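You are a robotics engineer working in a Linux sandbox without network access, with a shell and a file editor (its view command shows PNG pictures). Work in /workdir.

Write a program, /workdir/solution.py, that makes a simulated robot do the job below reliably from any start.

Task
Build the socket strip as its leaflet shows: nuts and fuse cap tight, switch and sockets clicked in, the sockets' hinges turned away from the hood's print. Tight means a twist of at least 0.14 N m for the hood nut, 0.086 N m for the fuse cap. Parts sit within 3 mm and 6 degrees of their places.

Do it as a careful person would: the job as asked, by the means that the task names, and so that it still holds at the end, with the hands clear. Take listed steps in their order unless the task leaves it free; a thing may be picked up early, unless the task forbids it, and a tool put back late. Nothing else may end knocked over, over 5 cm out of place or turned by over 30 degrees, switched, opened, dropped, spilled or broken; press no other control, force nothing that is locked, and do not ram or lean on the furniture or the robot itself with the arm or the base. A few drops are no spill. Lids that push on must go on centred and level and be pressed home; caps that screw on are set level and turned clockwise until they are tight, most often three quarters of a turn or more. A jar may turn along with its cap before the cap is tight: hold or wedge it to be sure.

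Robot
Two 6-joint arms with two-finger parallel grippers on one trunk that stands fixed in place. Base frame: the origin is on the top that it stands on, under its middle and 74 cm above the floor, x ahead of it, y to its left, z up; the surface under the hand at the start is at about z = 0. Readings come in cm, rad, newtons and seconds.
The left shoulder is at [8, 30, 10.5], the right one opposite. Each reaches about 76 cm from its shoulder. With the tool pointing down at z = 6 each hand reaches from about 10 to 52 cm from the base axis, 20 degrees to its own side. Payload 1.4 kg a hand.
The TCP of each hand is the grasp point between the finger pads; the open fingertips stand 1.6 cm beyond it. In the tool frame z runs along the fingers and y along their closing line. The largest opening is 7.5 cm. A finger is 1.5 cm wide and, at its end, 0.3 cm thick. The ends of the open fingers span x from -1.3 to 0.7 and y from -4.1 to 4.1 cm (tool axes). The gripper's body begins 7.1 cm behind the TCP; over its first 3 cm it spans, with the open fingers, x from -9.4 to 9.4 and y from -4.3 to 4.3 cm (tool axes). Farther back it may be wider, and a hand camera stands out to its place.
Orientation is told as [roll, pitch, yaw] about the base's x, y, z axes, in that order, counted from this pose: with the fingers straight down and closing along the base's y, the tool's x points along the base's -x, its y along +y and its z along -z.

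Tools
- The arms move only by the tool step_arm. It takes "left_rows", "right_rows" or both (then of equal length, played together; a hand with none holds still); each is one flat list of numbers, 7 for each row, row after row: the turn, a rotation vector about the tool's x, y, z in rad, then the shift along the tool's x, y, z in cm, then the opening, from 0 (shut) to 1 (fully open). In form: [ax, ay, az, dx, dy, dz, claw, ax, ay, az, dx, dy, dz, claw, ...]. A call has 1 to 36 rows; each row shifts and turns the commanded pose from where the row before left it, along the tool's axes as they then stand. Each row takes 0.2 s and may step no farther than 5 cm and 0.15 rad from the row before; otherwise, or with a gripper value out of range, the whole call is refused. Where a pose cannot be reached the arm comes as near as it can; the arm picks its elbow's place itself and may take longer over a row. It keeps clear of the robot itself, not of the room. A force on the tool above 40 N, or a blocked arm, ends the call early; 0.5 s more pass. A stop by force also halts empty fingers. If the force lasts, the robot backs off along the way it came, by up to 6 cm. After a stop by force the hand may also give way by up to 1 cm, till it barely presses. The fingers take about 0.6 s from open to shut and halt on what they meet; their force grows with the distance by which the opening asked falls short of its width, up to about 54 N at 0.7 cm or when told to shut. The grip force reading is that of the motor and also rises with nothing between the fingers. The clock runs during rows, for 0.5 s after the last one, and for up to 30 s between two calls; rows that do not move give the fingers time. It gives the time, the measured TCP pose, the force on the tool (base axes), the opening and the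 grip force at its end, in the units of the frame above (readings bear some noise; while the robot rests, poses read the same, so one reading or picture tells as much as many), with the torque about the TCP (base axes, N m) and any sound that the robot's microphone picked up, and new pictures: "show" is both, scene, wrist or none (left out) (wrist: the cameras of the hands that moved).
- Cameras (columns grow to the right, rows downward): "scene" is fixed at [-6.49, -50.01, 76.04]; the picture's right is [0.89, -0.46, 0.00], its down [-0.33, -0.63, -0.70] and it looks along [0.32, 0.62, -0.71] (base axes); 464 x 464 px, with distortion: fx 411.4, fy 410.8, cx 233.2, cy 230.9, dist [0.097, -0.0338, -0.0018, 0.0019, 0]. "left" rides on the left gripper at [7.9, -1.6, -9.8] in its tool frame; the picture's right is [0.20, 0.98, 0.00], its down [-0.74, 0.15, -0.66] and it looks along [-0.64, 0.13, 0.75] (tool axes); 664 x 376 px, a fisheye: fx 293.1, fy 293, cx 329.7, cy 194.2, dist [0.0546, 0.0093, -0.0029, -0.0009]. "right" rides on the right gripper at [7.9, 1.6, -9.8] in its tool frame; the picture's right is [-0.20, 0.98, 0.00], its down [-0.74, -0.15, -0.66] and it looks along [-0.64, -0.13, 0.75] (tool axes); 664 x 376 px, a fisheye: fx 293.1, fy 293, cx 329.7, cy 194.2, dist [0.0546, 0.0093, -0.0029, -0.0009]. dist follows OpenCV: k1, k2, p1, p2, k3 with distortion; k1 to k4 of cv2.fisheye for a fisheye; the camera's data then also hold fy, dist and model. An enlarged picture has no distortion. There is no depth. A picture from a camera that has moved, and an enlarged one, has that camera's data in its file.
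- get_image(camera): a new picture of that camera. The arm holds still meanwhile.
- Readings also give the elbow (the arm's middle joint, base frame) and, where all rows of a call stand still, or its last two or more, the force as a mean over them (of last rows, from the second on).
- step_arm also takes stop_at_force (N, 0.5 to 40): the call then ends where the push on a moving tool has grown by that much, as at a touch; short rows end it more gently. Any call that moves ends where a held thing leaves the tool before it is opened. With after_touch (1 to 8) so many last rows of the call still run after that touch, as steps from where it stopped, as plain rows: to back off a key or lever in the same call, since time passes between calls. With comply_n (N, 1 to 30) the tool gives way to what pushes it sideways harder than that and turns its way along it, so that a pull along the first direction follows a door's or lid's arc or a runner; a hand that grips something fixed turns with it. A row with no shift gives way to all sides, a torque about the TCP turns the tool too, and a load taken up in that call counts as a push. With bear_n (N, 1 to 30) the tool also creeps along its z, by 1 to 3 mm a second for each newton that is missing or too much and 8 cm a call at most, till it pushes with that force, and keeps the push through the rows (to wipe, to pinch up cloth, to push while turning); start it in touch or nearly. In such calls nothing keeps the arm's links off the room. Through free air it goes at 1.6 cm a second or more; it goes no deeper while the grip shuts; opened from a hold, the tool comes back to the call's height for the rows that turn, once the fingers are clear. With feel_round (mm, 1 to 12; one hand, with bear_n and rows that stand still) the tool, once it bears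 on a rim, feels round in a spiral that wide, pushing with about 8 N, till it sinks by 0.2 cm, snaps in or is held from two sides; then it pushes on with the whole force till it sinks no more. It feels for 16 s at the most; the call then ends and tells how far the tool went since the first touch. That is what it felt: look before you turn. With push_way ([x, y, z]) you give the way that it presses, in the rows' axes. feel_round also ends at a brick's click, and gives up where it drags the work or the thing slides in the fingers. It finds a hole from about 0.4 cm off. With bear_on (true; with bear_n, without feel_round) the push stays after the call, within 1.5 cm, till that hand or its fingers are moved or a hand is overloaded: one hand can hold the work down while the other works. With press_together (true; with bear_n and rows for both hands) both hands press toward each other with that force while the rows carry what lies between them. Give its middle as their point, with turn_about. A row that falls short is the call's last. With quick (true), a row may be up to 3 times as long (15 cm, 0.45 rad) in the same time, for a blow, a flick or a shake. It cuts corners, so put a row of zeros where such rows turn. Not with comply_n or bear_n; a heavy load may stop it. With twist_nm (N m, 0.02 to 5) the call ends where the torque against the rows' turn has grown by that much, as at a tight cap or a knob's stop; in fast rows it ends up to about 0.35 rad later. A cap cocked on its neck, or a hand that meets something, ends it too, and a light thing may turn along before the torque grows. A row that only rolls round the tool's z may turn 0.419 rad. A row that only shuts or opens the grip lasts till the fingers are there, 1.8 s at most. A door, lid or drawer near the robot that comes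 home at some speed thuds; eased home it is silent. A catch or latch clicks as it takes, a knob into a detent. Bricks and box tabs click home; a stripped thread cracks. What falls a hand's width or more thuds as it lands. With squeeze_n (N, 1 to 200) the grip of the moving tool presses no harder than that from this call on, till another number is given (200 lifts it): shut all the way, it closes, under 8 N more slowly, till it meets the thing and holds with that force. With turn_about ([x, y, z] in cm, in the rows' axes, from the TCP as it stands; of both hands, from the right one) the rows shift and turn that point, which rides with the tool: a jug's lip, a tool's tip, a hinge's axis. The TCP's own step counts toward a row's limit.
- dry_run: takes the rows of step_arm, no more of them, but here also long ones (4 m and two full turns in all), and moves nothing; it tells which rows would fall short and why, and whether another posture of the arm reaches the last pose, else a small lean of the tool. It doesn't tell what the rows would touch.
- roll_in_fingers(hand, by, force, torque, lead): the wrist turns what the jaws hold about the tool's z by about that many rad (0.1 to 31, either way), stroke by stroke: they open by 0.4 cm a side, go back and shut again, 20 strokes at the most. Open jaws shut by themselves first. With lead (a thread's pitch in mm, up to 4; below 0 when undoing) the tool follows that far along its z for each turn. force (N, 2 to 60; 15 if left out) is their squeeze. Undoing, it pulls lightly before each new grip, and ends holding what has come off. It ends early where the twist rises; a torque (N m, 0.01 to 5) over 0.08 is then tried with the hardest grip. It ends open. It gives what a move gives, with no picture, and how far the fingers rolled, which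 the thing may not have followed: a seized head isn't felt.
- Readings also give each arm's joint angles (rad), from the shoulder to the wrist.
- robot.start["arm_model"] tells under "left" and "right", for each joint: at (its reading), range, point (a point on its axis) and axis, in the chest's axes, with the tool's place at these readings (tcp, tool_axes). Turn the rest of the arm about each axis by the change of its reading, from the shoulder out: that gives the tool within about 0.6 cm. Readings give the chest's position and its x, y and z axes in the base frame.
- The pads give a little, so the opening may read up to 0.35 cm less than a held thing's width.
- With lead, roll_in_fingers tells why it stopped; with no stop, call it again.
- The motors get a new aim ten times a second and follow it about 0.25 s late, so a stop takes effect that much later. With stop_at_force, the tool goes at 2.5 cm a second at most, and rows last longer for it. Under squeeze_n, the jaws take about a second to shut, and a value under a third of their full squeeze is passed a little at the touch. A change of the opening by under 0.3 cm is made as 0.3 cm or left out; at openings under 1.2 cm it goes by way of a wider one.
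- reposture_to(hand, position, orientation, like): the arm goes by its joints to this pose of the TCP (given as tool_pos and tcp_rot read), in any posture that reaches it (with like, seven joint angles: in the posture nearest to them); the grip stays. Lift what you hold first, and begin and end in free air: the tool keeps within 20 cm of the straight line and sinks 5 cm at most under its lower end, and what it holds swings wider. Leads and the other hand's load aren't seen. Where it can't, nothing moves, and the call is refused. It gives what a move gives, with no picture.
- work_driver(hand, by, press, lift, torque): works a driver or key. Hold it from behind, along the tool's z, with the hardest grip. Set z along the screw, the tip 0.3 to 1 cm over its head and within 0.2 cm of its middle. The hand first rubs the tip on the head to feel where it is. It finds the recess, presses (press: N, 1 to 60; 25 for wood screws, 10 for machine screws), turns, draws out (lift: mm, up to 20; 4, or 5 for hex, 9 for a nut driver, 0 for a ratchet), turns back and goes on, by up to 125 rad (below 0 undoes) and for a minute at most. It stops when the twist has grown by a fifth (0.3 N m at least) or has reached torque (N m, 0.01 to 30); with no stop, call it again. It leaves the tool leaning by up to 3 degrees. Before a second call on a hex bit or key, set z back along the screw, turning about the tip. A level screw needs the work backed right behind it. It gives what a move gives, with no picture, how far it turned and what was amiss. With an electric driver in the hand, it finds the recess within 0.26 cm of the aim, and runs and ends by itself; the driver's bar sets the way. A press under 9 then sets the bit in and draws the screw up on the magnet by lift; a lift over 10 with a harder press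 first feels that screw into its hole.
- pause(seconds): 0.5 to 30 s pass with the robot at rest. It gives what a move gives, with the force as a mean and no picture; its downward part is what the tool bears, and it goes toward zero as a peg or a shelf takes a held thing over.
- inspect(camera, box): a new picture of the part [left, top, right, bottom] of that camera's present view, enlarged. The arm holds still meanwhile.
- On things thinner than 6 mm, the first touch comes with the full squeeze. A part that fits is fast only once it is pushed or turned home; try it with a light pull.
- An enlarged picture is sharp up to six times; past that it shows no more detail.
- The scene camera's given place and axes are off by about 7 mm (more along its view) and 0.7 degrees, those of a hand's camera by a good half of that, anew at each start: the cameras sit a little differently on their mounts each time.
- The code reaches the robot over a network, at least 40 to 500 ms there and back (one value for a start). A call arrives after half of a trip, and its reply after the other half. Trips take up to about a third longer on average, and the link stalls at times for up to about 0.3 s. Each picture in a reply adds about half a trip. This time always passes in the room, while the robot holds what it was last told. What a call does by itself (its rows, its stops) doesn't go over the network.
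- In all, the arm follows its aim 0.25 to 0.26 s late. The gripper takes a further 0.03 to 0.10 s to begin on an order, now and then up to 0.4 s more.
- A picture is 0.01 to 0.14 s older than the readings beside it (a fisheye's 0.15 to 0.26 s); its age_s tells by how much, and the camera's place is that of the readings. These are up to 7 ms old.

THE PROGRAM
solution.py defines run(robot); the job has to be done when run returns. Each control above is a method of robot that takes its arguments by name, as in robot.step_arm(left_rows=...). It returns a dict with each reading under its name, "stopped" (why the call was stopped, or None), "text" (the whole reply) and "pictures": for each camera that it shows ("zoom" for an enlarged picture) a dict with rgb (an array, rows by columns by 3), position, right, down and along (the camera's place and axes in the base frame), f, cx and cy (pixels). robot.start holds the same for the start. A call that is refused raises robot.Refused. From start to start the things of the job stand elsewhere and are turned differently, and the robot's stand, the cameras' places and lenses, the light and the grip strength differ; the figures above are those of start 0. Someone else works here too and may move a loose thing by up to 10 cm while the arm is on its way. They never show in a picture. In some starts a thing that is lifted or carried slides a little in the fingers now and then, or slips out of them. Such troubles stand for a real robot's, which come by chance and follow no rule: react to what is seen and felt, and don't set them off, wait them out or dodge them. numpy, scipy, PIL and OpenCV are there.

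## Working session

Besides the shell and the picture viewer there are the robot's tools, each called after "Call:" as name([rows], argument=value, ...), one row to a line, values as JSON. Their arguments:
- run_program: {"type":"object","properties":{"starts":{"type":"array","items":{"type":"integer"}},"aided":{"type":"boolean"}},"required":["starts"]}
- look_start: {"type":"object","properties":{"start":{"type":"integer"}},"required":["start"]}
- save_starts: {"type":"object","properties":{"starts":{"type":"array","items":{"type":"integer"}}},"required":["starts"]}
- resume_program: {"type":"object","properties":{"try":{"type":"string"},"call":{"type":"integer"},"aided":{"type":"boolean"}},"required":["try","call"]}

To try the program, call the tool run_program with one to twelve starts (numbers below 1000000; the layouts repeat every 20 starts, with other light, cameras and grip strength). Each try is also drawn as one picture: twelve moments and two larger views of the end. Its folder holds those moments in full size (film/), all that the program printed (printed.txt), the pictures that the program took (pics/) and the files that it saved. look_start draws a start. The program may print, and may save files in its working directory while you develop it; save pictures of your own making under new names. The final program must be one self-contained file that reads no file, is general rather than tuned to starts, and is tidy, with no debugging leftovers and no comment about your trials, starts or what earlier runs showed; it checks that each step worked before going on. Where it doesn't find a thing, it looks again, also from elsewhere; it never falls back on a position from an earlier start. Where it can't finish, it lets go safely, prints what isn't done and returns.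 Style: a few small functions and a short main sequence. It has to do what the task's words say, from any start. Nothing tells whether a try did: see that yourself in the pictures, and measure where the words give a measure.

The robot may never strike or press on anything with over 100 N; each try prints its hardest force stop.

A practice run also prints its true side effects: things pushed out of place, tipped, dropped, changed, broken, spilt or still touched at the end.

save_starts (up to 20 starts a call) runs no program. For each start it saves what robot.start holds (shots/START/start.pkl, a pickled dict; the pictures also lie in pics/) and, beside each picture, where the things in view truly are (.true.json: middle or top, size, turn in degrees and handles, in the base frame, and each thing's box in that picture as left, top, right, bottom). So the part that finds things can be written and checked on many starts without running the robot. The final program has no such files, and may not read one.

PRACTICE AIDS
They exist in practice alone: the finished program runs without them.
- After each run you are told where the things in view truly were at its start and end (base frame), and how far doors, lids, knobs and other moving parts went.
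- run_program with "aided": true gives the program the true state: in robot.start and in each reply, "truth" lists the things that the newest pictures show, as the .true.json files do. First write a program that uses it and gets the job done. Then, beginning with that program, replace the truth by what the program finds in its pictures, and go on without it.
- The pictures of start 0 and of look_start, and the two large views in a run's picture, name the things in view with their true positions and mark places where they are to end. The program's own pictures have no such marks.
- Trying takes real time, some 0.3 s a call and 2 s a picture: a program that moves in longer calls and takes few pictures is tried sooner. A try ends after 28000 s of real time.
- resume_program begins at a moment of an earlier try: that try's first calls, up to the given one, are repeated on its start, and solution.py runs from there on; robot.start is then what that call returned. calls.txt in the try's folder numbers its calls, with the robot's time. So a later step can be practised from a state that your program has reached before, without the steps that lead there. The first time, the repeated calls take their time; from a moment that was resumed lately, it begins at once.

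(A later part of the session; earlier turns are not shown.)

View /workdir/runs/039_start200/film.png

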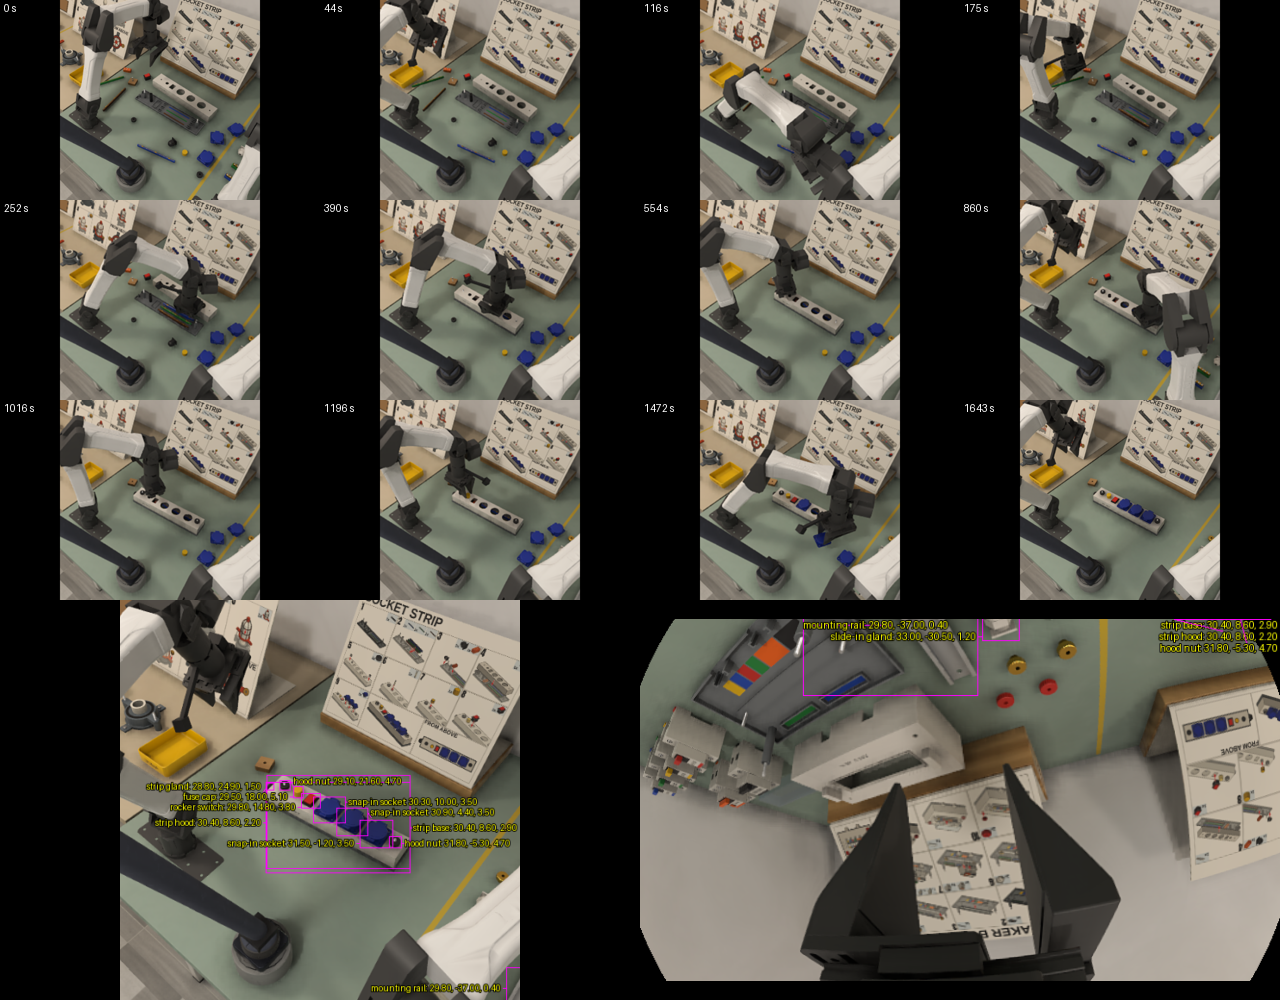

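```bash
cd /workdir && export OMP_NUM_THREADS=1 && cat dev/moves.py; python3 dev/moves.py 039_start200 399 427 fuse; python3 dev/moves.py 039_start200 435 526 cap | cut -c1-220
```

```text
# python3 dev/moves.py run first last kind: each moving call with the true strip pose, the tool in the strip's frame and the part
exec(open('/workdir/dev/survey.py').read())
run,a,b,kind=sys.argv[1],int(sys.argv[2]),int(sys.argv[3]),sys.argv[4]; log=read_log(run); next(log); base=None; last=None
for n,nm,k,r in log:
    if n>b: break
    if isinstance(r,str): continue
    for t in r.get('truth') or []:
        if t['name']=='strip base': base=t
    if n<a or nm!='step_arm': continue
    h='left' if 'left_rows' in k else 'right'; B=shift(*base['centre'][:2])@spin(z=base['yaw'])
    ps=[(apply(inv(B),t['centre']),t) for t in r.get('truth') or [] if KIND.get(t['name'])==kind]; p=apply(inv(B),r[h+'_tool_pos'])
    print(n,h[0],len(k[h+'_rows'])//7,'%.0fs'%r['t'],'B',*base['centre'][:2],base['yaw'],'T %.2f %.2f %.2f|%.0f %.0f %.0f'%(*p,*np.degrees(r[h+'_tcp_rot'])),'F %.0f %.0f %.0f'%tuple(r[h+'_ft_force']),'Tz',r[h+'_ft_torque'][2],'w',r[h+'_gripper_width'],'STOP' if r['stopped'] else '',
          *['P %.1f %.1f %.1f|%.0f'%(*q,t['yaw']) for q,t in ps if norm((q-p)[:2])<4])
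400 l 13 954s B 30.3 8.6 -85.0 T -9.12 0.02 8.55|-0 -3 -116 F -0 1 6 Tz -0.08 w 0.51  P -9.3 0.1 6.6|-115
401 l 13 957s B 30.3 8.6 -85.0 T -9.16 -0.08 8.55|-0 -3 -116 F 0 -2 6 Tz -0.02 w 0.51  P -9.2 0.0 6.6|-115
402 l 13 960s B 30.3 8.6 -85.0 T -9.13 -0.14 8.55|-0 -3 -116 F 0 0 5 Tz -0.03 w 0.51  P -9.2 -0.1 6.6|-115
403 l 13 964s B 30.3 8.6 -85.0 T -9.10 -0.15 8.55|-0 -3 -116 F -0 1 5 Tz -0.05 w 0.51  P -9.2 -0.1 6.6|-115
404 l 13 967s B 30.3 8.6 -85.0 T -9.03 0.03 8.56|-0 -3 -116 F 1 -2 8 Tz -0.02 w 0.51  P -9.1 0.1 6.6|-115
405 l 13 970s B 30.3 8.6 -85.0 T -9.11 -0.16 8.55|-1 -3 -116 F 1 -1 7 Tz -0.05 w 0.51  P -9.2 -0.1 6.6|-115
406 l 13 973s B 30.3 8.6 -85.0 T -9.06 -0.02 8.58|-1 -3 -116 F 1 -1 7 Tz -0.04 w 0.51  P -9.1 -0.0 6.6|-115
407 l 13 976s B 30.3 8.6 -85.0 T -9.23 -0.11 8.56|-0 -3 -116 F -0 0 5 Tz -0.03 w 0.51  P -9.3 -0.1 6.6|-115
408 l 13 980s B 30.4 8.6 -85.0 T -9.08 -0.32 8.55|-1 -3 -116 F -1 1 5 Tz -0.07 w 0.51  P -9.3 -0.3 6.6|-115
409 l 13 983s B 30.4 8.6 -85.0 T -9.06 -0.12 8.55|-0 -3 -116 F 1 -1 8 Tz -0.08 w 0.51  P -9.2 0.0 6.6|-115
410 l 13 986s B 30.4 8.6 -85.0 T -9.21 -0.31 8.56|-0 -3 -116 F -1 1 4 Tz -0.05 w 0.51  P -9.4 -0.2 6.6|-115
411 l 13 990s B 30.4 8.6 -85.0 T -9.02 -0.18 8.55|-0 -3 -116 F 1 -1 6 Tz -0.03 w 0.51  P -9.1 -0.1 6.6|-115
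412 l 13 993s B 30.4 8.6 -85.0 T -9.16 -0.06 8.58|-1 -3 -116 F 0 -0 5 Tz -0.02 w 0.51  P -9.2 -0.1 6.6|-115
413 l 5 995s B 30.4 8.6 -85.0 T -9.16 -0.22 9.41|-1 -3 -116 F -2 2 1 Tz 0.03 w 0.51  P -9.4 -0.2 7.4|-115
415 l 13 1000s B 30.4 8.6 -85.0 T -9.13 -0.13 8.54|-0 -3 -116 F 2 -3 8 Tz -0.04 w 0.51  P -9.2 -0.1 6.6|-115
416 l 13 1003s B 30.4 8.6 -85.0 T -9.17 -0.10 8.54|-0 -3 -116 F 1 -1 7 Tz -0.06 w 0.51  P -9.2 -0.1 6.6|-115
417 l 13 1007s B 30.4 8.6 -85.0 T -9.23 -0.15 8.53|-1 -3 -116 F 1 -2 6 Tz -0.05 w 0.51  P -9.3 -0.1 6.6|-115
418 l 13 1010s B 30.4 8.6 -85.0 T -9.18 -0.15 8.53|-0 -3 -116 F -0 -0 6 Tz -0.04 w 0.51  P -9.3 -0.1 6.6|-115
419 l 13 1013s B 30.4 8.6 -85.0 T -9.27 -0.09 8.54|-0 -3 -116 F 0 -1 6 Tz 0.01 w 0.51  P -9.3 -0.1 6.6|-115
420 l 13 1016s B 30.4 8.6 -85.0 T -9.25 -0.14 8.54|-0 -3 -116 F 2 -1 8 Tz -0.01 w 0.51  P -9.4 -0.1 6.6|-115
421 l 13 1020s B 30.4 8.6 -85.0 T -9.17 -0.05 8.56|-1 -3 -116 F 2 -2 6 Tz -0.03 w 0.51  P -9.3 0.0 6.6|-115
422 l 13 1023s B 30.4 8.6 -85.0 T -9.35 -0.08 7.86|-1 -3 -116 F 0 -0 -0 Tz 0.0 w 0.51  P -9.4 -0.1 5.9|-115
423 l 13 1026s B 30.4 8.6 -85.0 T -9.30 -0.08 7.33|-1 -3 -116 F 1 -1 1 Tz 0.03 w 0.51  P -9.4 -0.1 5.3|-115
424 l 1 1027s B 30.4 8.6 -85.0 T -9.28 -0.11 7.33|-1 -3 -116 F 1 -1 0 Tz -0.03 w 0.51  P -9.4 -0.1 5.3|-115
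425 l 1 1028s B 30.4 8.6 -85.0 T -9.28 -0.11 7.33|-1 -3 -116 F -1 -1 0 Tz 0.02 w 1.31  P -9.4 -0.1 4.0|-115
426 l 7 1030s B 30.4 8.6 -85.0 T -9.37 -0.18 8.99|-1 -3 -116 F -1 -0 -2 Tz 0.01 w 1.31  P -9.4 -0.1 4.0|-115
436 l 27 1053s B 30.4 8.6 -85.0 T -9.20 -0.40 7.58|-2 -1 -116 F 1 -3 1 Tz 0.04 w 1.81  P -9.5 -0.3 6.8|137
438 l 13 1059s B 30.4 8.6 -85.0 T -9.24 -0.18 6.54|-1 -2 -116 F 0 0 6 Tz 0.02 w 1.81  P -9.5 -0.1 5.8|137
439 l 13 1062s B 30.4 8.6 -85.0 T -9.13 -0.10 6.53|-1 -1 -116 F -0 1 4 Tz -0.04 w 1.81  P -9.4 0.0 5.8|137
440 l 13 1065s B 30.4 8.6 -85.0 T -9.14 -0.11 6.53|-1 -1 -116 F 0 0 5 Tz -0.06 w 1.81  P -9.4 0.0 5.8|137
441 l 13 1068s B 30.4 8.6 -85.0 T -9.09 -0.19 6.29|-1 -2 -116 F -1 -0 3 Tz -0.06 w 1.81  P -9.4 0.0 5.6|137
443 l 4 1071s B 30.2 8.8 -85.0 T -9.14 -0.22 6.65|-2 -1 -116 F -2 1 -3 Tz -0.01 w 1.81  P -9.4 -0.1 5.9|137
445 l 4 1074s B 30.2 8.8 -85.0 T -8.92 0.01 6.55|-1 -1 -116 F 1 -0 2 Tz -0.01 w 1.81  P -9.2 0.2 5.8|137
446 l 5 1076s B 30.2 8.8 -85.0 T -9.09 -0.05 7.80|-1 -1 -116 F 1 -1 2 Tz 0.01 w 1.81  P -9.3 0.1 7.0|137
448 l 13 1081s B 30.2 8.8 -85.0 T -9.29 -0.15 6.51|-1 -1 -116 F 1 -2 7 Tz -0.02 w 1.81  P -9.5 0.0 5.8|137
450 l 4 1084s B 30.2 8.8 -85.0 T -9.38 -0.22 7.15|-1 -1 -116 F -0 0 -1 Tz 0.0 w 1.81  P -9.6 -0.1 6.4|137
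452 l 4 1086s B 30.2 8.8 -85.0 T -9.25 -0.09 6.64|-1 -1 -116 F 1 -1 1 Tz -0.02 w 1.81  P -9.5 0.0 5.9|137
453 l 5 1088s B 30.2 8.8 -85.0 T -9.26 -0.13 7.63|-1 -1 -116 F -1 2 0 Tz 0.0 w 1.81  P -9.5 0.0 6.9|137
455 l 13 1093s B 30.2 8.8 -85.0 T -9.08 -0.13 6.49|-1 -1 -116 F 2 -2 9 Tz -0.02 w 1.81  P -9.4 0.1 5.8|137
457 l 4 1096s B 30.2 8.8 -85.0 T -9.16 -0.16 7.11|-1 -0 -116 F 1 0 -1 Tz 0.0 w 1.81  P -9.5 0.0 6.4|137
459 l 4 1099s B 30.2 8.8 -85.0 T -9.11 -0.07 6.58|-1 -1 -116 F 0 -0 1 Tz 0.02 w 1.81  P -9.4 0.1 5.8|137
460 l 5 1101s B 30.2 8.8 -85.0 T -9.17 -0.20 7.64|-1 -0 -116 F 1 1 2 Tz -0.01 w 1.81  P -9.5 0.0 6.9|137
462 l 3 1104s B 30.2 8.8 -85.0 T -9.35 -0.36 7.72|-2 -0 -116 F -0 1 -2 Tz 0.03 w 1.81  P -9.7 -0.2 6.9|137
463 l 4 1105s B 30.2 8.8 -85.0 T -9.52 -0.48 8.76|-3 -0 -116 F -0 -0 -2 Tz -0.03 w 1.81  P -9.8 -0.3 8.0|137
465 l 9 1108s B 30.2 8.8 -85.0 T 0.85 -4.58 14.18|-0 12 -161 F -1 3 -3 Tz 0.0 w 1.81  P 0.7 -4.2 13.5|93
467 l 9 1113s B 30.2 8.8 -85.0 T -8.99 -0.12 7.68|-1 0 -117 F 1 -2 2 Tz -0.01 w 1.81  P -9.2 0.0 7.0|136
469 l 13 1119s B 30.2 8.8 -85.0 T -9.13 -0.16 6.25|-1 -0 -116 F -2 1 4 Tz 0.02 w 1.81  P -9.4 0.0 5.5|137
471 l 4 1122s B 30.0 9.0 -85.0 T -9.22 -0.32 6.59|-2 -0 -116 F -1 0 -3 Tz 0.04 w 1.81  P -9.4 -0.1 5.8|137
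473 l 4 1124s B 30.0 9.0 -85.0 T -9.02 -0.12 6.51|-1 -0 -116 F 2 -2 4 Tz 0.03 w 1.81  P -9.3 0.0 5.8|137
474 l 1 1125s B 30.0 9.0 -85.0 T -9.06 -0.15 6.53|-1 -0 -116 F -1 1 -1 Tz 0.0 w 1.81  P -9.3 0.0 5.8|137
475 l 1 1126s B 30.0 9.0 -85.0 T -9.03 -0.15 6.53|-1 -0 -116 F 0 -1 -0 Tz -0.04 w 2.62  P -9.3 -0.1 5.6|135
476 l 8 1129s B 30.0 9.0 -85.0 T -9.07 -0.19 8.40|-2 -0 -116 F -0 0 -2 Tz -0.03 w 2.62  P -9.3 -0.1 5.6|135
478 l 33 1138s B 30.0 9.0 -85.0 T -9.10 -0.18 6.77|1 2 88 F 1 0 0 Tz -0.03 w 3.12  P -9.3 -0.1 5.6|136
479 l 1 1139s B 30.1 9.0 -85.0 T -9.12 -0.29 6.77|1 2 88 F 2 0 1 Tz -0.03 w 1.87  P -9.3 -0.1 5.6|136
480 l 3 1140s B 30.1 9.0 -85.0 T -9.41 -0.39 6.54|2 1 88 F 0 -2 20 Tz 0.02 w 1.87  P -9.3 -0.1 5.5|135
481 l 31 1147s B 30.1 9.0 -85.0 T -9.16 -0.44 6.21|-1 -3 -136 F 1 1 20 Tz 0.09 w 1.86  P -9.3 -0.1 5.5|-89
482 l 2 1148s B 30.1 9.0 -85.0 T -9.25 -0.22 6.34|-0 -3 -136 F -3 1 0 Tz 0.06 w 1.86  P -9.3 -0.1 5.5|-89
483 l 1 1149s B 30.1 9.0 -85.0 T -9.18 -0.25 6.36|-0 -3 -136 F -0 1 -1 Tz 0.01 w 3.16  P -9.3 -0.1 5.5|-89
484 l 35 1157s B 30.1 9.0 -85.0 T -9.07 -0.29 6.80|1 2 88 F 2 -1 -0 Tz 0.0 w 3.16  P -9.3 -0.1 5.5|-89
485 l 1 1158s B 30.1 9.0 -85.0 T -9.08 -0.30 6.79|1 2 88 F 2 0 0 Tz -0.01 w 1.83  P -9.3 -0.1 5.5|-89
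486 l 3 1159s B 30.1 9.0 -85.0 T -9.39 -0.40 6.55|1 1 88 F 2 -2 20 Tz 0.05 w 1.83  P -9.3 -0.1 5.5|-89
487 l 31 1166s B 30.0 9.0 -85.0 T -9.21 -0.37 6.16|-1 -3 -136 F 3 -2 20 Tz 0.07 w 1.83  P -9.4 0.0 5.4|47
488 l 2 1167s B 30.0 9.0 -85.0 T -9.26 -0.08 6.38|-0 -3 -136 F 1 -1 4 Tz 0.0 w 1.83  P -9.4 0.0 5.4|47
489 l 1 1168s B 30.1 9.0 -85.0 T -9.23 -0.24 6.38|-0 -3 -136 F 0 -0 0 Tz -0.02 w 3.14  P -9.4 -0.1 5.4|49
490 l 35 1176s B 30.1 9.0 -85.0 T -9.06 -0.30 6.80|1 2 88 F 3 -1 1 Tz -0.02 w 3.14  P -9.4 -0.1 5.4|49
491 l 1 1177s B 30.0 9.0 -85.0 T -9.08 -0.18 6.79|1 2 88 F 2 -0 -0 Tz -0.06 w 1.84  P -9.4 0.0 5.4|49
492 l 3 1178s B 30.0 9.0 -85.0 T -9.34 -0.29 6.57|1 1 88 F 0 0 19 Tz 0.0 w 1.84  P -9.4 0.0 5.4|49
493 l 31 1186s B 30.0 9.0 -85.0 T -9.18 -0.34 6.22|-1 -3 -136 F 1 1 20 Tz 0.07 w 1.83  P -9.4 0.0 5.3|-173
494 l 2 1187s B 30.0 9.0 -85.0 T -9.19 -0.15 6.37|-0 -3 -136 F 0 -0 2 Tz -0.03 w 1.83  P -9.4 0.0 5.3|-173
495 l 1 1188s B 30.1 9.0 -85.0 T -9.22 -0.27 6.37|-0 -3 -136 F -1 1 0 Tz 0.0 w 3.14  P -9.4 -0.1 5.3|-171
496 l 36 1196s B 30.1 9.0 -85.0 T -9.12 -0.25 6.82|1 2 88 F 0 1 -0 Tz 0.01 w 3.14  P -9.4 -0.1 5.3|-171
497 l 1 1197s B 30.1 9.0 -85.0 T -9.11 -0.24 6.82|1 2 88 F 2 -1 1 Tz -0.04 w 1.86  P -9.4 -0.1 5.3|-171
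498 l 3 1198s B 30.1 9.0 -85.0 T -9.38 -0.41 6.57|1 1 88 F 2 0 20 Tz -0.02 w 1.86  P -9.4 -0.1 5.3|-171
499 l 31 1205s B 30.1 9.0 -85.0 T -9.19 -0.38 6.22|-0 -3 -136 F 1 0 21 Tz 0.08 w 1.85  P -9.4 -0.1 5.2|-33
500 l 2 1206s B 30.1 9.0 -85.0 T -9.19 -0.20 6.41|0 -3 -136 F 1 1 2 Tz -0.04 w 1.85  P -9.4 -0.1 5.2|-33
501 l 1 1207s B 30.1 9.0 -85.0 T -9.20 -0.19 6.41|0 -3 -136 F -1 1 1 Tz -0.01 w 3.15  P -9.4 -0.1 5.2|-33
503 l 36 1217s B 30.1 9.0 -85.0 T -9.09 -0.25 6.72|1 2 88 F 0 1 0 Tz -0.01 w 3.15  P -9.4 -0.1 5.2|-33
504 l 1 1218s B 30.1 9.0 -85.0 T -9.09 -0.26 6.72|1 2 88 F 3 -0 0 Tz -0.03 w 1.88  P -9.4 -0.1 5.2|-33
505 l 3 1219s B 30.1 9.0 -85.0 T -9.33 -0.34 6.53|1 1 88 F 1 -1 20 Tz -0.01 w 1.88  P -9.4 -0.1 5.2|-33
506 l 31 1228s B 30.1 9.0 -85.0 T -9.21 -0.43 6.11|-1 -3 -135 F 2 0 20 Tz 0.15 w 1.88  P -9.4 -0.1 5.1|104
507 l 2 1228s B 30.1 9.0 -85.0 T -9.20 -0.21 6.31|-0 -3 -135 F 1 0 0 Tz -0.02 w 1.88  P -9.4 -0.1 5.1|104
508 l 1 1230s B 30.1 9.0 -85.0 T -9.20 -0.19 6.30|0 -3 -135 F 0 -0 0 Tz -0.03 w 3.18  P -9.4 -0.1 5.1|104
509 l 35 1237s B 30.1 9.0 -85.0 T -9.05 -0.24 6.75|1 2 88 F 0 -0 -0 Tz 0.01 w 3.18  P -9.4 -0.1 5.1|104
510 l 1 1238s B 30.1 9.0 -85.0 T -9.07 -0.23 6.75|1 2 88 F 2 -1 0 Tz 0.05 w 1.88  P -9.4 -0.1 5.1|104
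511 l 3 1240s B 30.1 9.0 -85.0 T -9.29 -0.36 6.50|1 2 89 F 1 -0 19 Tz -0.01 w 1.88  P -9.4 -0.1 5.1|104
512 l 31 1242s B 30.1 9.0 -85.0 T -9.12 -0.27 6.72|0 2 70 F 1 0 3 Tz -0.05 w 1.89 STOP P -9.3 -0.1 5.1|85
515 l 1 1244s B 30.1 9.0 -85.0 T -9.08 -0.28 6.74|0 2 70 F -0 0 -0 Tz 0.0 w 1.88  P -9.3 -0.1 5.1|85
516 l 1 1245s B 30.1 9.0 -85.0 T -9.08 -0.28 6.74|0 2 70 F -0 -0 1 Tz 0.06 w 3.18  P -9.3 -0.1 5.1|85
518 l 13 1251s B 30.1 9.0 -85.0 T -9.32 -0.25 6.59|-1 2 24 F -0 0 -1 Tz -0.03 w 3.18  P -9.3 -0.1 5.1|85
519 l 1 1252s B 30.1 9.0 -85.0 T -9.30 -0.25 6.59|-1 2 24 F -1 1 0 Tz 0.01 w 1.87  P -9.4 -0.1 5.1|85
520 l 2 1253s B 30.1 9.0 -85.0 T -9.37 -0.16 6.43|-1 2 24 F -1 0 19 Tz 0.04 w 1.87  P -9.4 -0.1 5.1|85
521 l 34 1257s B 30.0 9.0 -85.0 T -9.31 -0.12 6.46|-3 2 1 F -0 1 0 Tz -0.02 w 1.81 STOP P -9.4 -0.1 5.1|73
524 l 1 1260s B 30.0 9.0 -85.0 T -9.32 -0.12 6.46|-3 2 1 F -0 0 -1 Tz 0.04 w 1.81  P -9.4 -0.1 5.1|73
525 l 1 1261s B 30.0 9.0 -85.0 T -9.32 -0.12 6.46|-3 2 1 F -0 -1 -1 Tz 0.0 w 3.11  P -9.4 -0.1 5.1|73
526 l 7 1263s B 30.0 9.0 -85.0 T -9.43 -0.27 8.01|-2 2 1 F -2 1 -2 Tz 0.0 w 3.11  P -9.4 -0.1 5.1|73
```

```bash
cd /workdir && cat dev/show.py | head -30; python3 - <<'E'
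import cv2,numpy as np
ims=[cv2.imread(f'/workdir/runs/039_start200/fit{n:04d}.jpg') for n in (397,399,414,427)]
print([i.shape for i in ims])
cv2.imwrite('/tmp/a.png',np.vstack([np.hstack(ims[:2]),np.hstack(ims[2:])]))
E
grep -n "fit " runs/039_start200/trace.txt | sed -n 1,30p
```

```text
# python3 dev/show.py run cols scale gamma n n n ... : pictures of a run's log
exec(open('/workdir/dev/survey.py').read())
run,cols,scale,gamma,*ns=sys.argv[1:]; ns=[int(n) for n in ns]; log=read_log(run); next(log); ims={}
for n,nm,k,r in log:
    if n in ns: ims[n]=(255*(_unpack(r)['pictures']['zoom']['rgb']/255.)**float(gamma)).astype('uint8'); cv2.putText(ims[n],str(n),(4,20),0,.7,(255,255,0),2)
    if n>=max(ns): break
mont([ims[n] for n in ns],int(cols),scale=float(scale))
[(664, 664, 3), (664, 664, 3), (664, 664, 3), (664, 664, 3)]
6:[392]   fit holder q=0.69 n=258 d=[ 0.2  -0.19  0.16] [-0.3 -0.5 -0.4]
8:[392]   fit holder q=0.69 n=258 d=[ 0.2  -0.19  0.16] [-0.3 -0.5 -0.4]
9:[392]   fit holder q=0.68 n=259 d=[ 0.19 -0.18  0.18] [-0.2 -0.1 -0.5]
15:[397]   fit fuse q=0.67 n=127 d=[-0.    0.12  0.09] [ 0.4 -0.  -0. ]
18:[399]   fit strip q=0.64 n=355 d=[ 0.3  -0.29  0.06] [-0.6 -0.3  1.2]
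19:[399]   fit strip q=0.58 n=343 d=[ 0.3  -0.28 -0.  ] [-0.1 -0.   1.1]
20:[399]   fit fuse q=0.57 n=91 d=[-0.01  0.    0.  ] [-0. -0.  0.]
49:[414]   fit strip q=0.63 n=275 d=[-0.06  0.01  0.01] [-0.8 -0.2 -0. ]
50:[414]   fit strip q=0.61 n=264 d=[-0.08  0.04 -0.  ] [-0.2 -0.  -0. ]
51:[414]   fit fuse q=0.52 n=91 d=[ 0.   -0.01 -0.  ] [-0.2  0.2  0. ]
74:[427]   fit strip q=0.59 n=260 d=[-0.08  0.01  0.  ] [-0.6 -0.1  0.1]
75:[427]   fit strip q=0.61 n=312 d=[-0.08  0.02 -0.03] [-0.3 -0.   0.1]
76:[427]   fit fuse q=0.76 n=60 d=[-0.02  0.02  0.11] [-0.5 -0.1  0.1]
77:[427]   fit fuse q=0.60 n=70 d=[-0.02  0.04 -0.31] [-1.  -0.2  0. ]
82:[430]   fit cap q=0.69 n=151 d=[ 0.08 -0.12  0.27] [ 0.  -1.4 -4.5]
84:[430]   fit cap q=0.69 n=151 d=[ 0.08 -0.12  0.27] [ 0.  -1.4 -4.5]
85:[430]   fit cap q=0.68 n=151 d=[ 0.06 -0.11  0.26] [ 0.  -0.3 -4.4]
91:[435]   fit cap q=0.69 n=107 d=[0.04 0.05 0.2 ] [ 0.5 -0.6  0.1]
94:[437]   fit strip q=0.50 n=236 d=[-0.    0.04 -0.04] [-0.4  0.1  0.1]
95:[437]   fit strip q=0.49 n=231 d=[ 0.01  0.05 -0.03] [-0.1  0.   0. ]
96:[437]   fit cap q=0.66 n=75 d=[-0.04 -0.01  0.04] [ 0.  0. -0.]
106:[442]   fit strip q=0.57 n=189 d=[ 0.12 -0.1  -0.03] [-0.5 -0.  -0.1]
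108:[444]   fit strip q=0.55 n=199 d=[-0.18 -0.26  0.02] [-0.6 -0.   0.1]
112:[447]   fit strip q=0.51 n=232 d=[-0.19 -0.16 -0.01] [-0.5  0.   0.2]
113:[447]   fit strip q=0.52 n=222 d=[-0.21 -0.14  0.01] [-0.1  0.   0.2]
114:[447]   fit cap q=0.68 n=76 d=[ 0.02 -0.   -0.  ] [ 0.3 -0.7  0. ]
118:[449]   fit strip q=0.60 n=187 d=[ 0.08 -0.07 -0.06] [-0.6 -0.1 -0. ]
120:[451]   fit strip q=0.55 n=211 d=[ 0.05 -0.09 -0.01] [-0.5 -0.  -0.1]
124:[454]   fit strip q=0.52 n=223 d=[ 0.08 -0.1  -0.01] [-0.3 -0.  -0.2]
125:[454]   fit strip q=0.48 n=222 d=[ 0.07 -0.08 -0.01] [-0.1  0.  -0.2]
```

View /tmp/a.png

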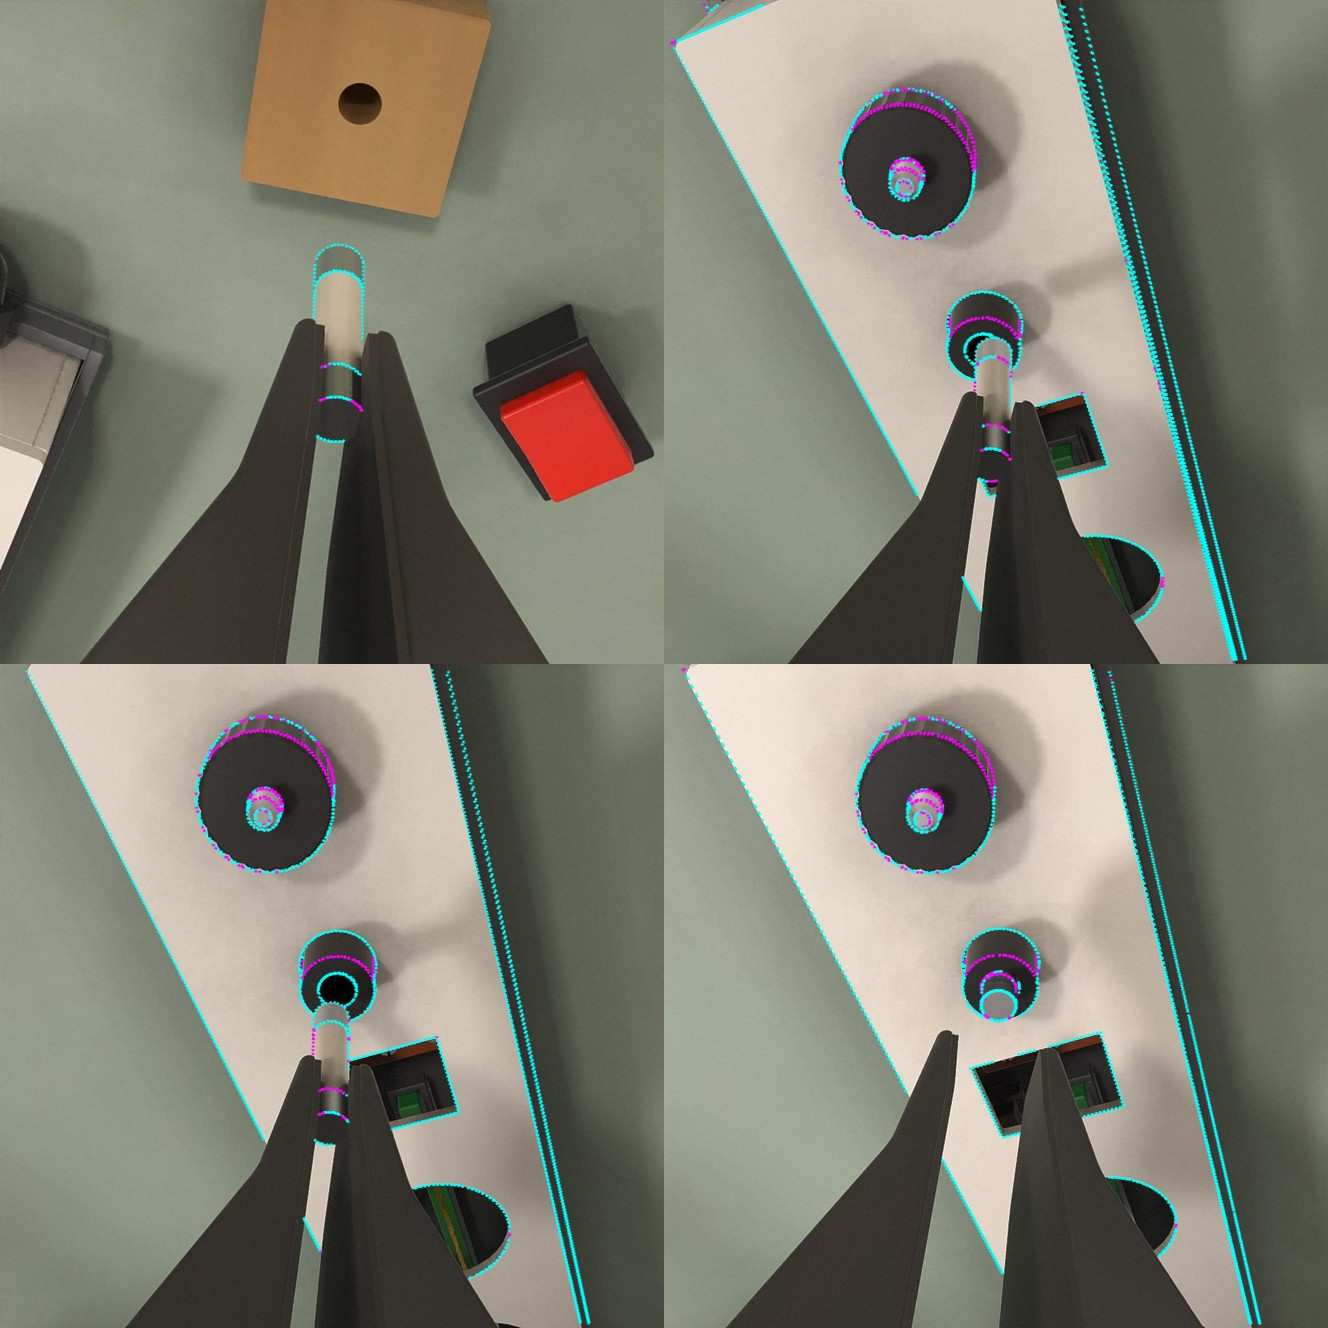

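```bash
cd /workdir && export OMP_NUM_THREADS=1 && cat src/d_vision.py | sed -n 1,140p; cat dev/refit.py; python3 - <<'E'
import cv2,numpy as np
ims=[cv2.resize(cv2.imread(f'/workdir/runs/039_start200/fit{n:04d}.jpg')[y:y+220,260:410],None,fx=3,fy=3,interpolation=cv2.INTER_CUBIC) for n,y in ((397,235),(399,280),(414,270))]
cv2.imwrite('/tmp/a.png',np.hstack(ims))
E
```

```text
# ---------------------------------------------------------------- fitting shapes to pictures

Body = namedtuple("Body", "shape frame blind", defaults=[False])
Outline = namedtuple("Outline", "points normals contrast")
Fit = namedtuple("Fit", "frame quality count info")
# Shares of a shape's edges, lengthwise and across, that a picture bears out.
FAINT, FAIR, GOOD, SURE = 0.18, 0.25, 0.35, 0.45
VIVID = np.float32(2.5 * np.eye(3) - 0.5)  # hue counts for more than brightness, which shadows change


def vivid(colours):
    """Colours on a scale on which edges keep most of their size in shadow."""
    return 185 * np.log(np.float32(colours) + 60) @ VIVID


class Picture:
    """An enlarged picture with its pinhole camera."""

    def __init__(self, data, frame):
        self.frame, self.rgb = frame, data["rgb"]
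        self.f, self.centre = data["f"], np.array([data["cx"], data["cy"]])
        self.size = np.array(self.rgb.shape[1::-1])
        self.levels = {}

    @property
    def eye(self):
        return self.frame[:3, 3]

    def pixels(self, points):
        seen = apply(inv(self.frame), points)
        return self.centre + self.f * seen[..., :2] / np.maximum(seen[..., 2:], 0.5)

    def rays(self, pixels):
        flat = (pixels - self.centre) / self.f
        return np.c_[flat, np.ones(len(flat))] @ self.frame[:3, :3].T

    def bounds(self, body):
        pixels = self.pixels(apply(body.frame, body.shape.points))
        return np.clip(pixels.min(0) - 20, 0, self.size), np.clip(pixels.max(0) + 20, 0, self.size)

    def holds(self, pixels, margin=4):
        return ((pixels > margin) & (pixels < self.size - 1 - margin)).all(-1)

    def gradients(self, step=1):
        """Colour steps across and down the picture shrunk by step, in grey levels of a sharp edge."""
        if step not in self.levels:
            gain = np.float32(130 / np.clip(np.median(self.rgb), 70, 190))
            smooth = cv2.GaussianBlur(vivid(gain * self.rgb), (0, 0), 0.9 * step)[::step, ::step]
            self.levels[step] = [cv2.Sobel(smooth, -1, *way, scale=0.42) for way in ((1, 0), (0, 1))]
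        return self.levels[step]

    def steps(self, edges, pixels):
        """The colour step of the expected kind across each outline point, for each of a row of pixels."""
        across, down = (cv2.remap(g, np.float32(pixels), None, cv2.INTER_LINEAR) for g in self.gradients())
        steps = across * edges.normals[:, None, :1] + down * edges.normals[:, None, 1:]
        return np.einsum("nsc,nc->ns", steps, edges.contrast / norm(edges.contrast, axis=1, keepdims=True))


def outline(picture, body, others, spacing=5.0, limit=900):
    """Points on a body's visible edges, with the colour step that is expected across each."""
    shape, frame = body.shape, body.frame
    ends = shape.drawn_edges(apply(inv(frame), picture.eye))
    tips = picture.pixels(apply(frame, shape.points[ends]))
    length = np.minimum(norm(tips[:, 1] - tips[:, 0], axis=1), 2500)
    total = np.r_[0, np.cumsum(length)]
    marks = np.arange(spacing / 2, total[-1], spacing)
    edge = np.searchsorted(total, marks) - 1
    ends, along = ends[edge], (marks - total[edge]) / length[edge]
    run = shape.points[ends[:, 1]] - shape.points[ends[:, 0]]
    points = shape.points[ends[:, 0]] + along[:, None] * run
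    pixels = picture.pixels(apply(frame, points))
    depth = apply(inv(picture.frame) @ frame, points)[:, 2]
    keep = np.flatnonzero(picture.holds(pixels) & (depth > 2))
    if len(keep) > 2 * limit:
        keep = keep[np.linspace(0, len(keep) - 1, 2 * limit).astype(int)]
    run, points, pixels, depth = (a[keep] for a in (run, points, pixels, depth))
    normals = (picture.pixels(apply(frame, points + 1e-3 * run)) - pixels)[:, ::-1] * [1, -1]
    normals /= norm(normals, axis=1, keepdims=True) + 1e-12
    rays = picture.rays(np.vstack([pixels, pixels - 1.5 * normals, pixels + 1.5 * normals]))
    nearest, colour = np.full(len(rays), 1e5), np.tile(np.array(MAT, float), (len(rays), 1))
    for each in [body, *others]:
        met, shade = each.shape.cast(each.frame, picture.eye, rays)
        colour[met < nearest] = np.nan if each.blind else shade[met < nearest]
        nearest = np.minimum(nearest, met)
    _, before, after = vivid(colour).reshape(3, -1, 3)
    contrast = np.nan_to_num(after - before)
    seen = (nearest[:len(points)] > depth - 0.04) & (norm(contrast, axis=1) > 24)
    return Outline(*(a[seen] for a in (points, normals, contrast)))


def importance(edges):
    return np.minimum(norm(edges.contrast, axis=1) / 150, 1)


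def agreement(step, expected):
    """How well a measured colour step bears out an edge of the expected size, from 0 to 1."""
    return np.tanh(np.maximum(step, 0) / (10 + 0.25 * expected)) ** 2


def edge_offsets(picture, frame, edges, reach):
    """Offsets and strengths of the matching colour steps across each outline point."""
    offsets = np.arange(-reach - 1, reach + 2, dtype=float)
    pixels = picture.pixels(apply(frame, edges.points))
    profile = picture.steps(edges, pixels[:, None] + offsets[:, None] * edges.normals[:, None])
    low, mid, high = profile[:, :-2], profile[:, 1:-1], profile[:, 2:]
    peak = (mid > low) & (mid >= high)
    fine = np.where(peak, 0.5 * (low - high) / np.minimum(low - 2 * mid + high, -1e-6), 0)
    return offsets[1:-1] + fine, peak * agreement(mid, norm(edges.contrast, axis=1, keepdims=True))


def edge_rates(picture, frame, edges):
    """Pixels that each outline point moves across its edge for a twist of the body in its own frame."""
    relative = inv(picture.frame) @ frame
    seen = apply(relative, edges.points)
    inward = -(edges.normals * seen[:, :2]).sum(1) / seen[:, 2]
    pull = (np.c_[edges.normals, inward] * picture.f / seen[:, 2:]) @ relative[:3, :3]
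    return np.c_[pull, np.cross(edges.points, pull)]


def bearings(edges, rates):
    """How much each outline point tells of the body's place along its x and along its y."""
    return importance(edges) * (rates[:, :2].T / norm(rates[:, :3], axis=1)) ** 2


def nearest_edges(offsets, strength, moved_by, width):
    """For each outline point, the way to the edge that most likely is its own, and the trust in it."""
    gaps = offsets - moved_by[:, None]
    weight = strength * np.exp(-0.5 * (gaps / width) ** 2)
    total = weight.sum(1)
    return (weight * gaps).sum(1) / (total + 1e-9), total / (total + 0.25)


def best(fits):
    return max(fits, key=lambda fit: fit.quality)


def leeway(shifts, turns):
    """The covariance of a pose that may be off by so many cm and degrees along and about its axes."""
    return np.diag(np.r_[np.ones(3) * shifts, np.ones(3) * np.radians(turns)] ** 2)

# offline: the fits of a run with their pictures and the scene as it stood
exec(open('/workdir/dev/survey.py').read())
def unpickle(f):
    f=open(f,'rb')
    while True:
        try: yield pickle.load(f)
        except EOFError: return
def records(run,want=lambda r:True):
    """yields record, scene, picture, body"""
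    log=read_log(run); start=_unpack(next(log))
    class R: pass
    R.start=start
    if 'arm_model' not in start: R.start=pickle.load(open('/workdir/shots/0/start.pkl','rb'))
    scene=Scene(R); arms={a.hand:a for a in scene.arms}; P=scene.parts; n=-1
    for r in unpickle(f'/workdir/runs/{run}/fits.pkl'):
        if not want(r): continue
        while n<r['n']:
            n,nm,k,reply=next(log)
            if not isinstance(reply,str) and 'left_tool_pos' in reply:
                for a in scene.arms: a.note(reply)
        if 'zoom' in reply['pictures'] and reply['pictures']['zoom']['rgb'].ndim<3: _unpack(reply)
        for p,s in zip(P,r['seats']): p.seat=s
        for i in r['seated']:
            if P[i] not in scene.seated: scene.seat(P[i])
        for p,f in zip(P,r['frames']): p.frame=f
        A=arms[r['hand']]
        for a in scene.arms: a.load=None
        A.load=P[r['load']] if r['load'] else None; A.grip=r['grip']; A.tool_at=lambda q,t=r['tool']:t; A.mount=inv(r['tool'])@r['eye']; A.reply=dict(A.reply,**{A.hand+'_gripper_width':r['width']})
        pic=HandPicture(A,reply['pictures']['zoom']); pic.n=n
        same=[p for p in P if p.name==r['name'] and p not in scene.seated]
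        part=A.load if A.load in same else min(same,key=lambda p:99 if p.frame is None else norm((p.frame-r['prior'])[:3,3]))
        r['part']=part
        yield r,scene,pic,Body(part.shape,r['prior'])
```

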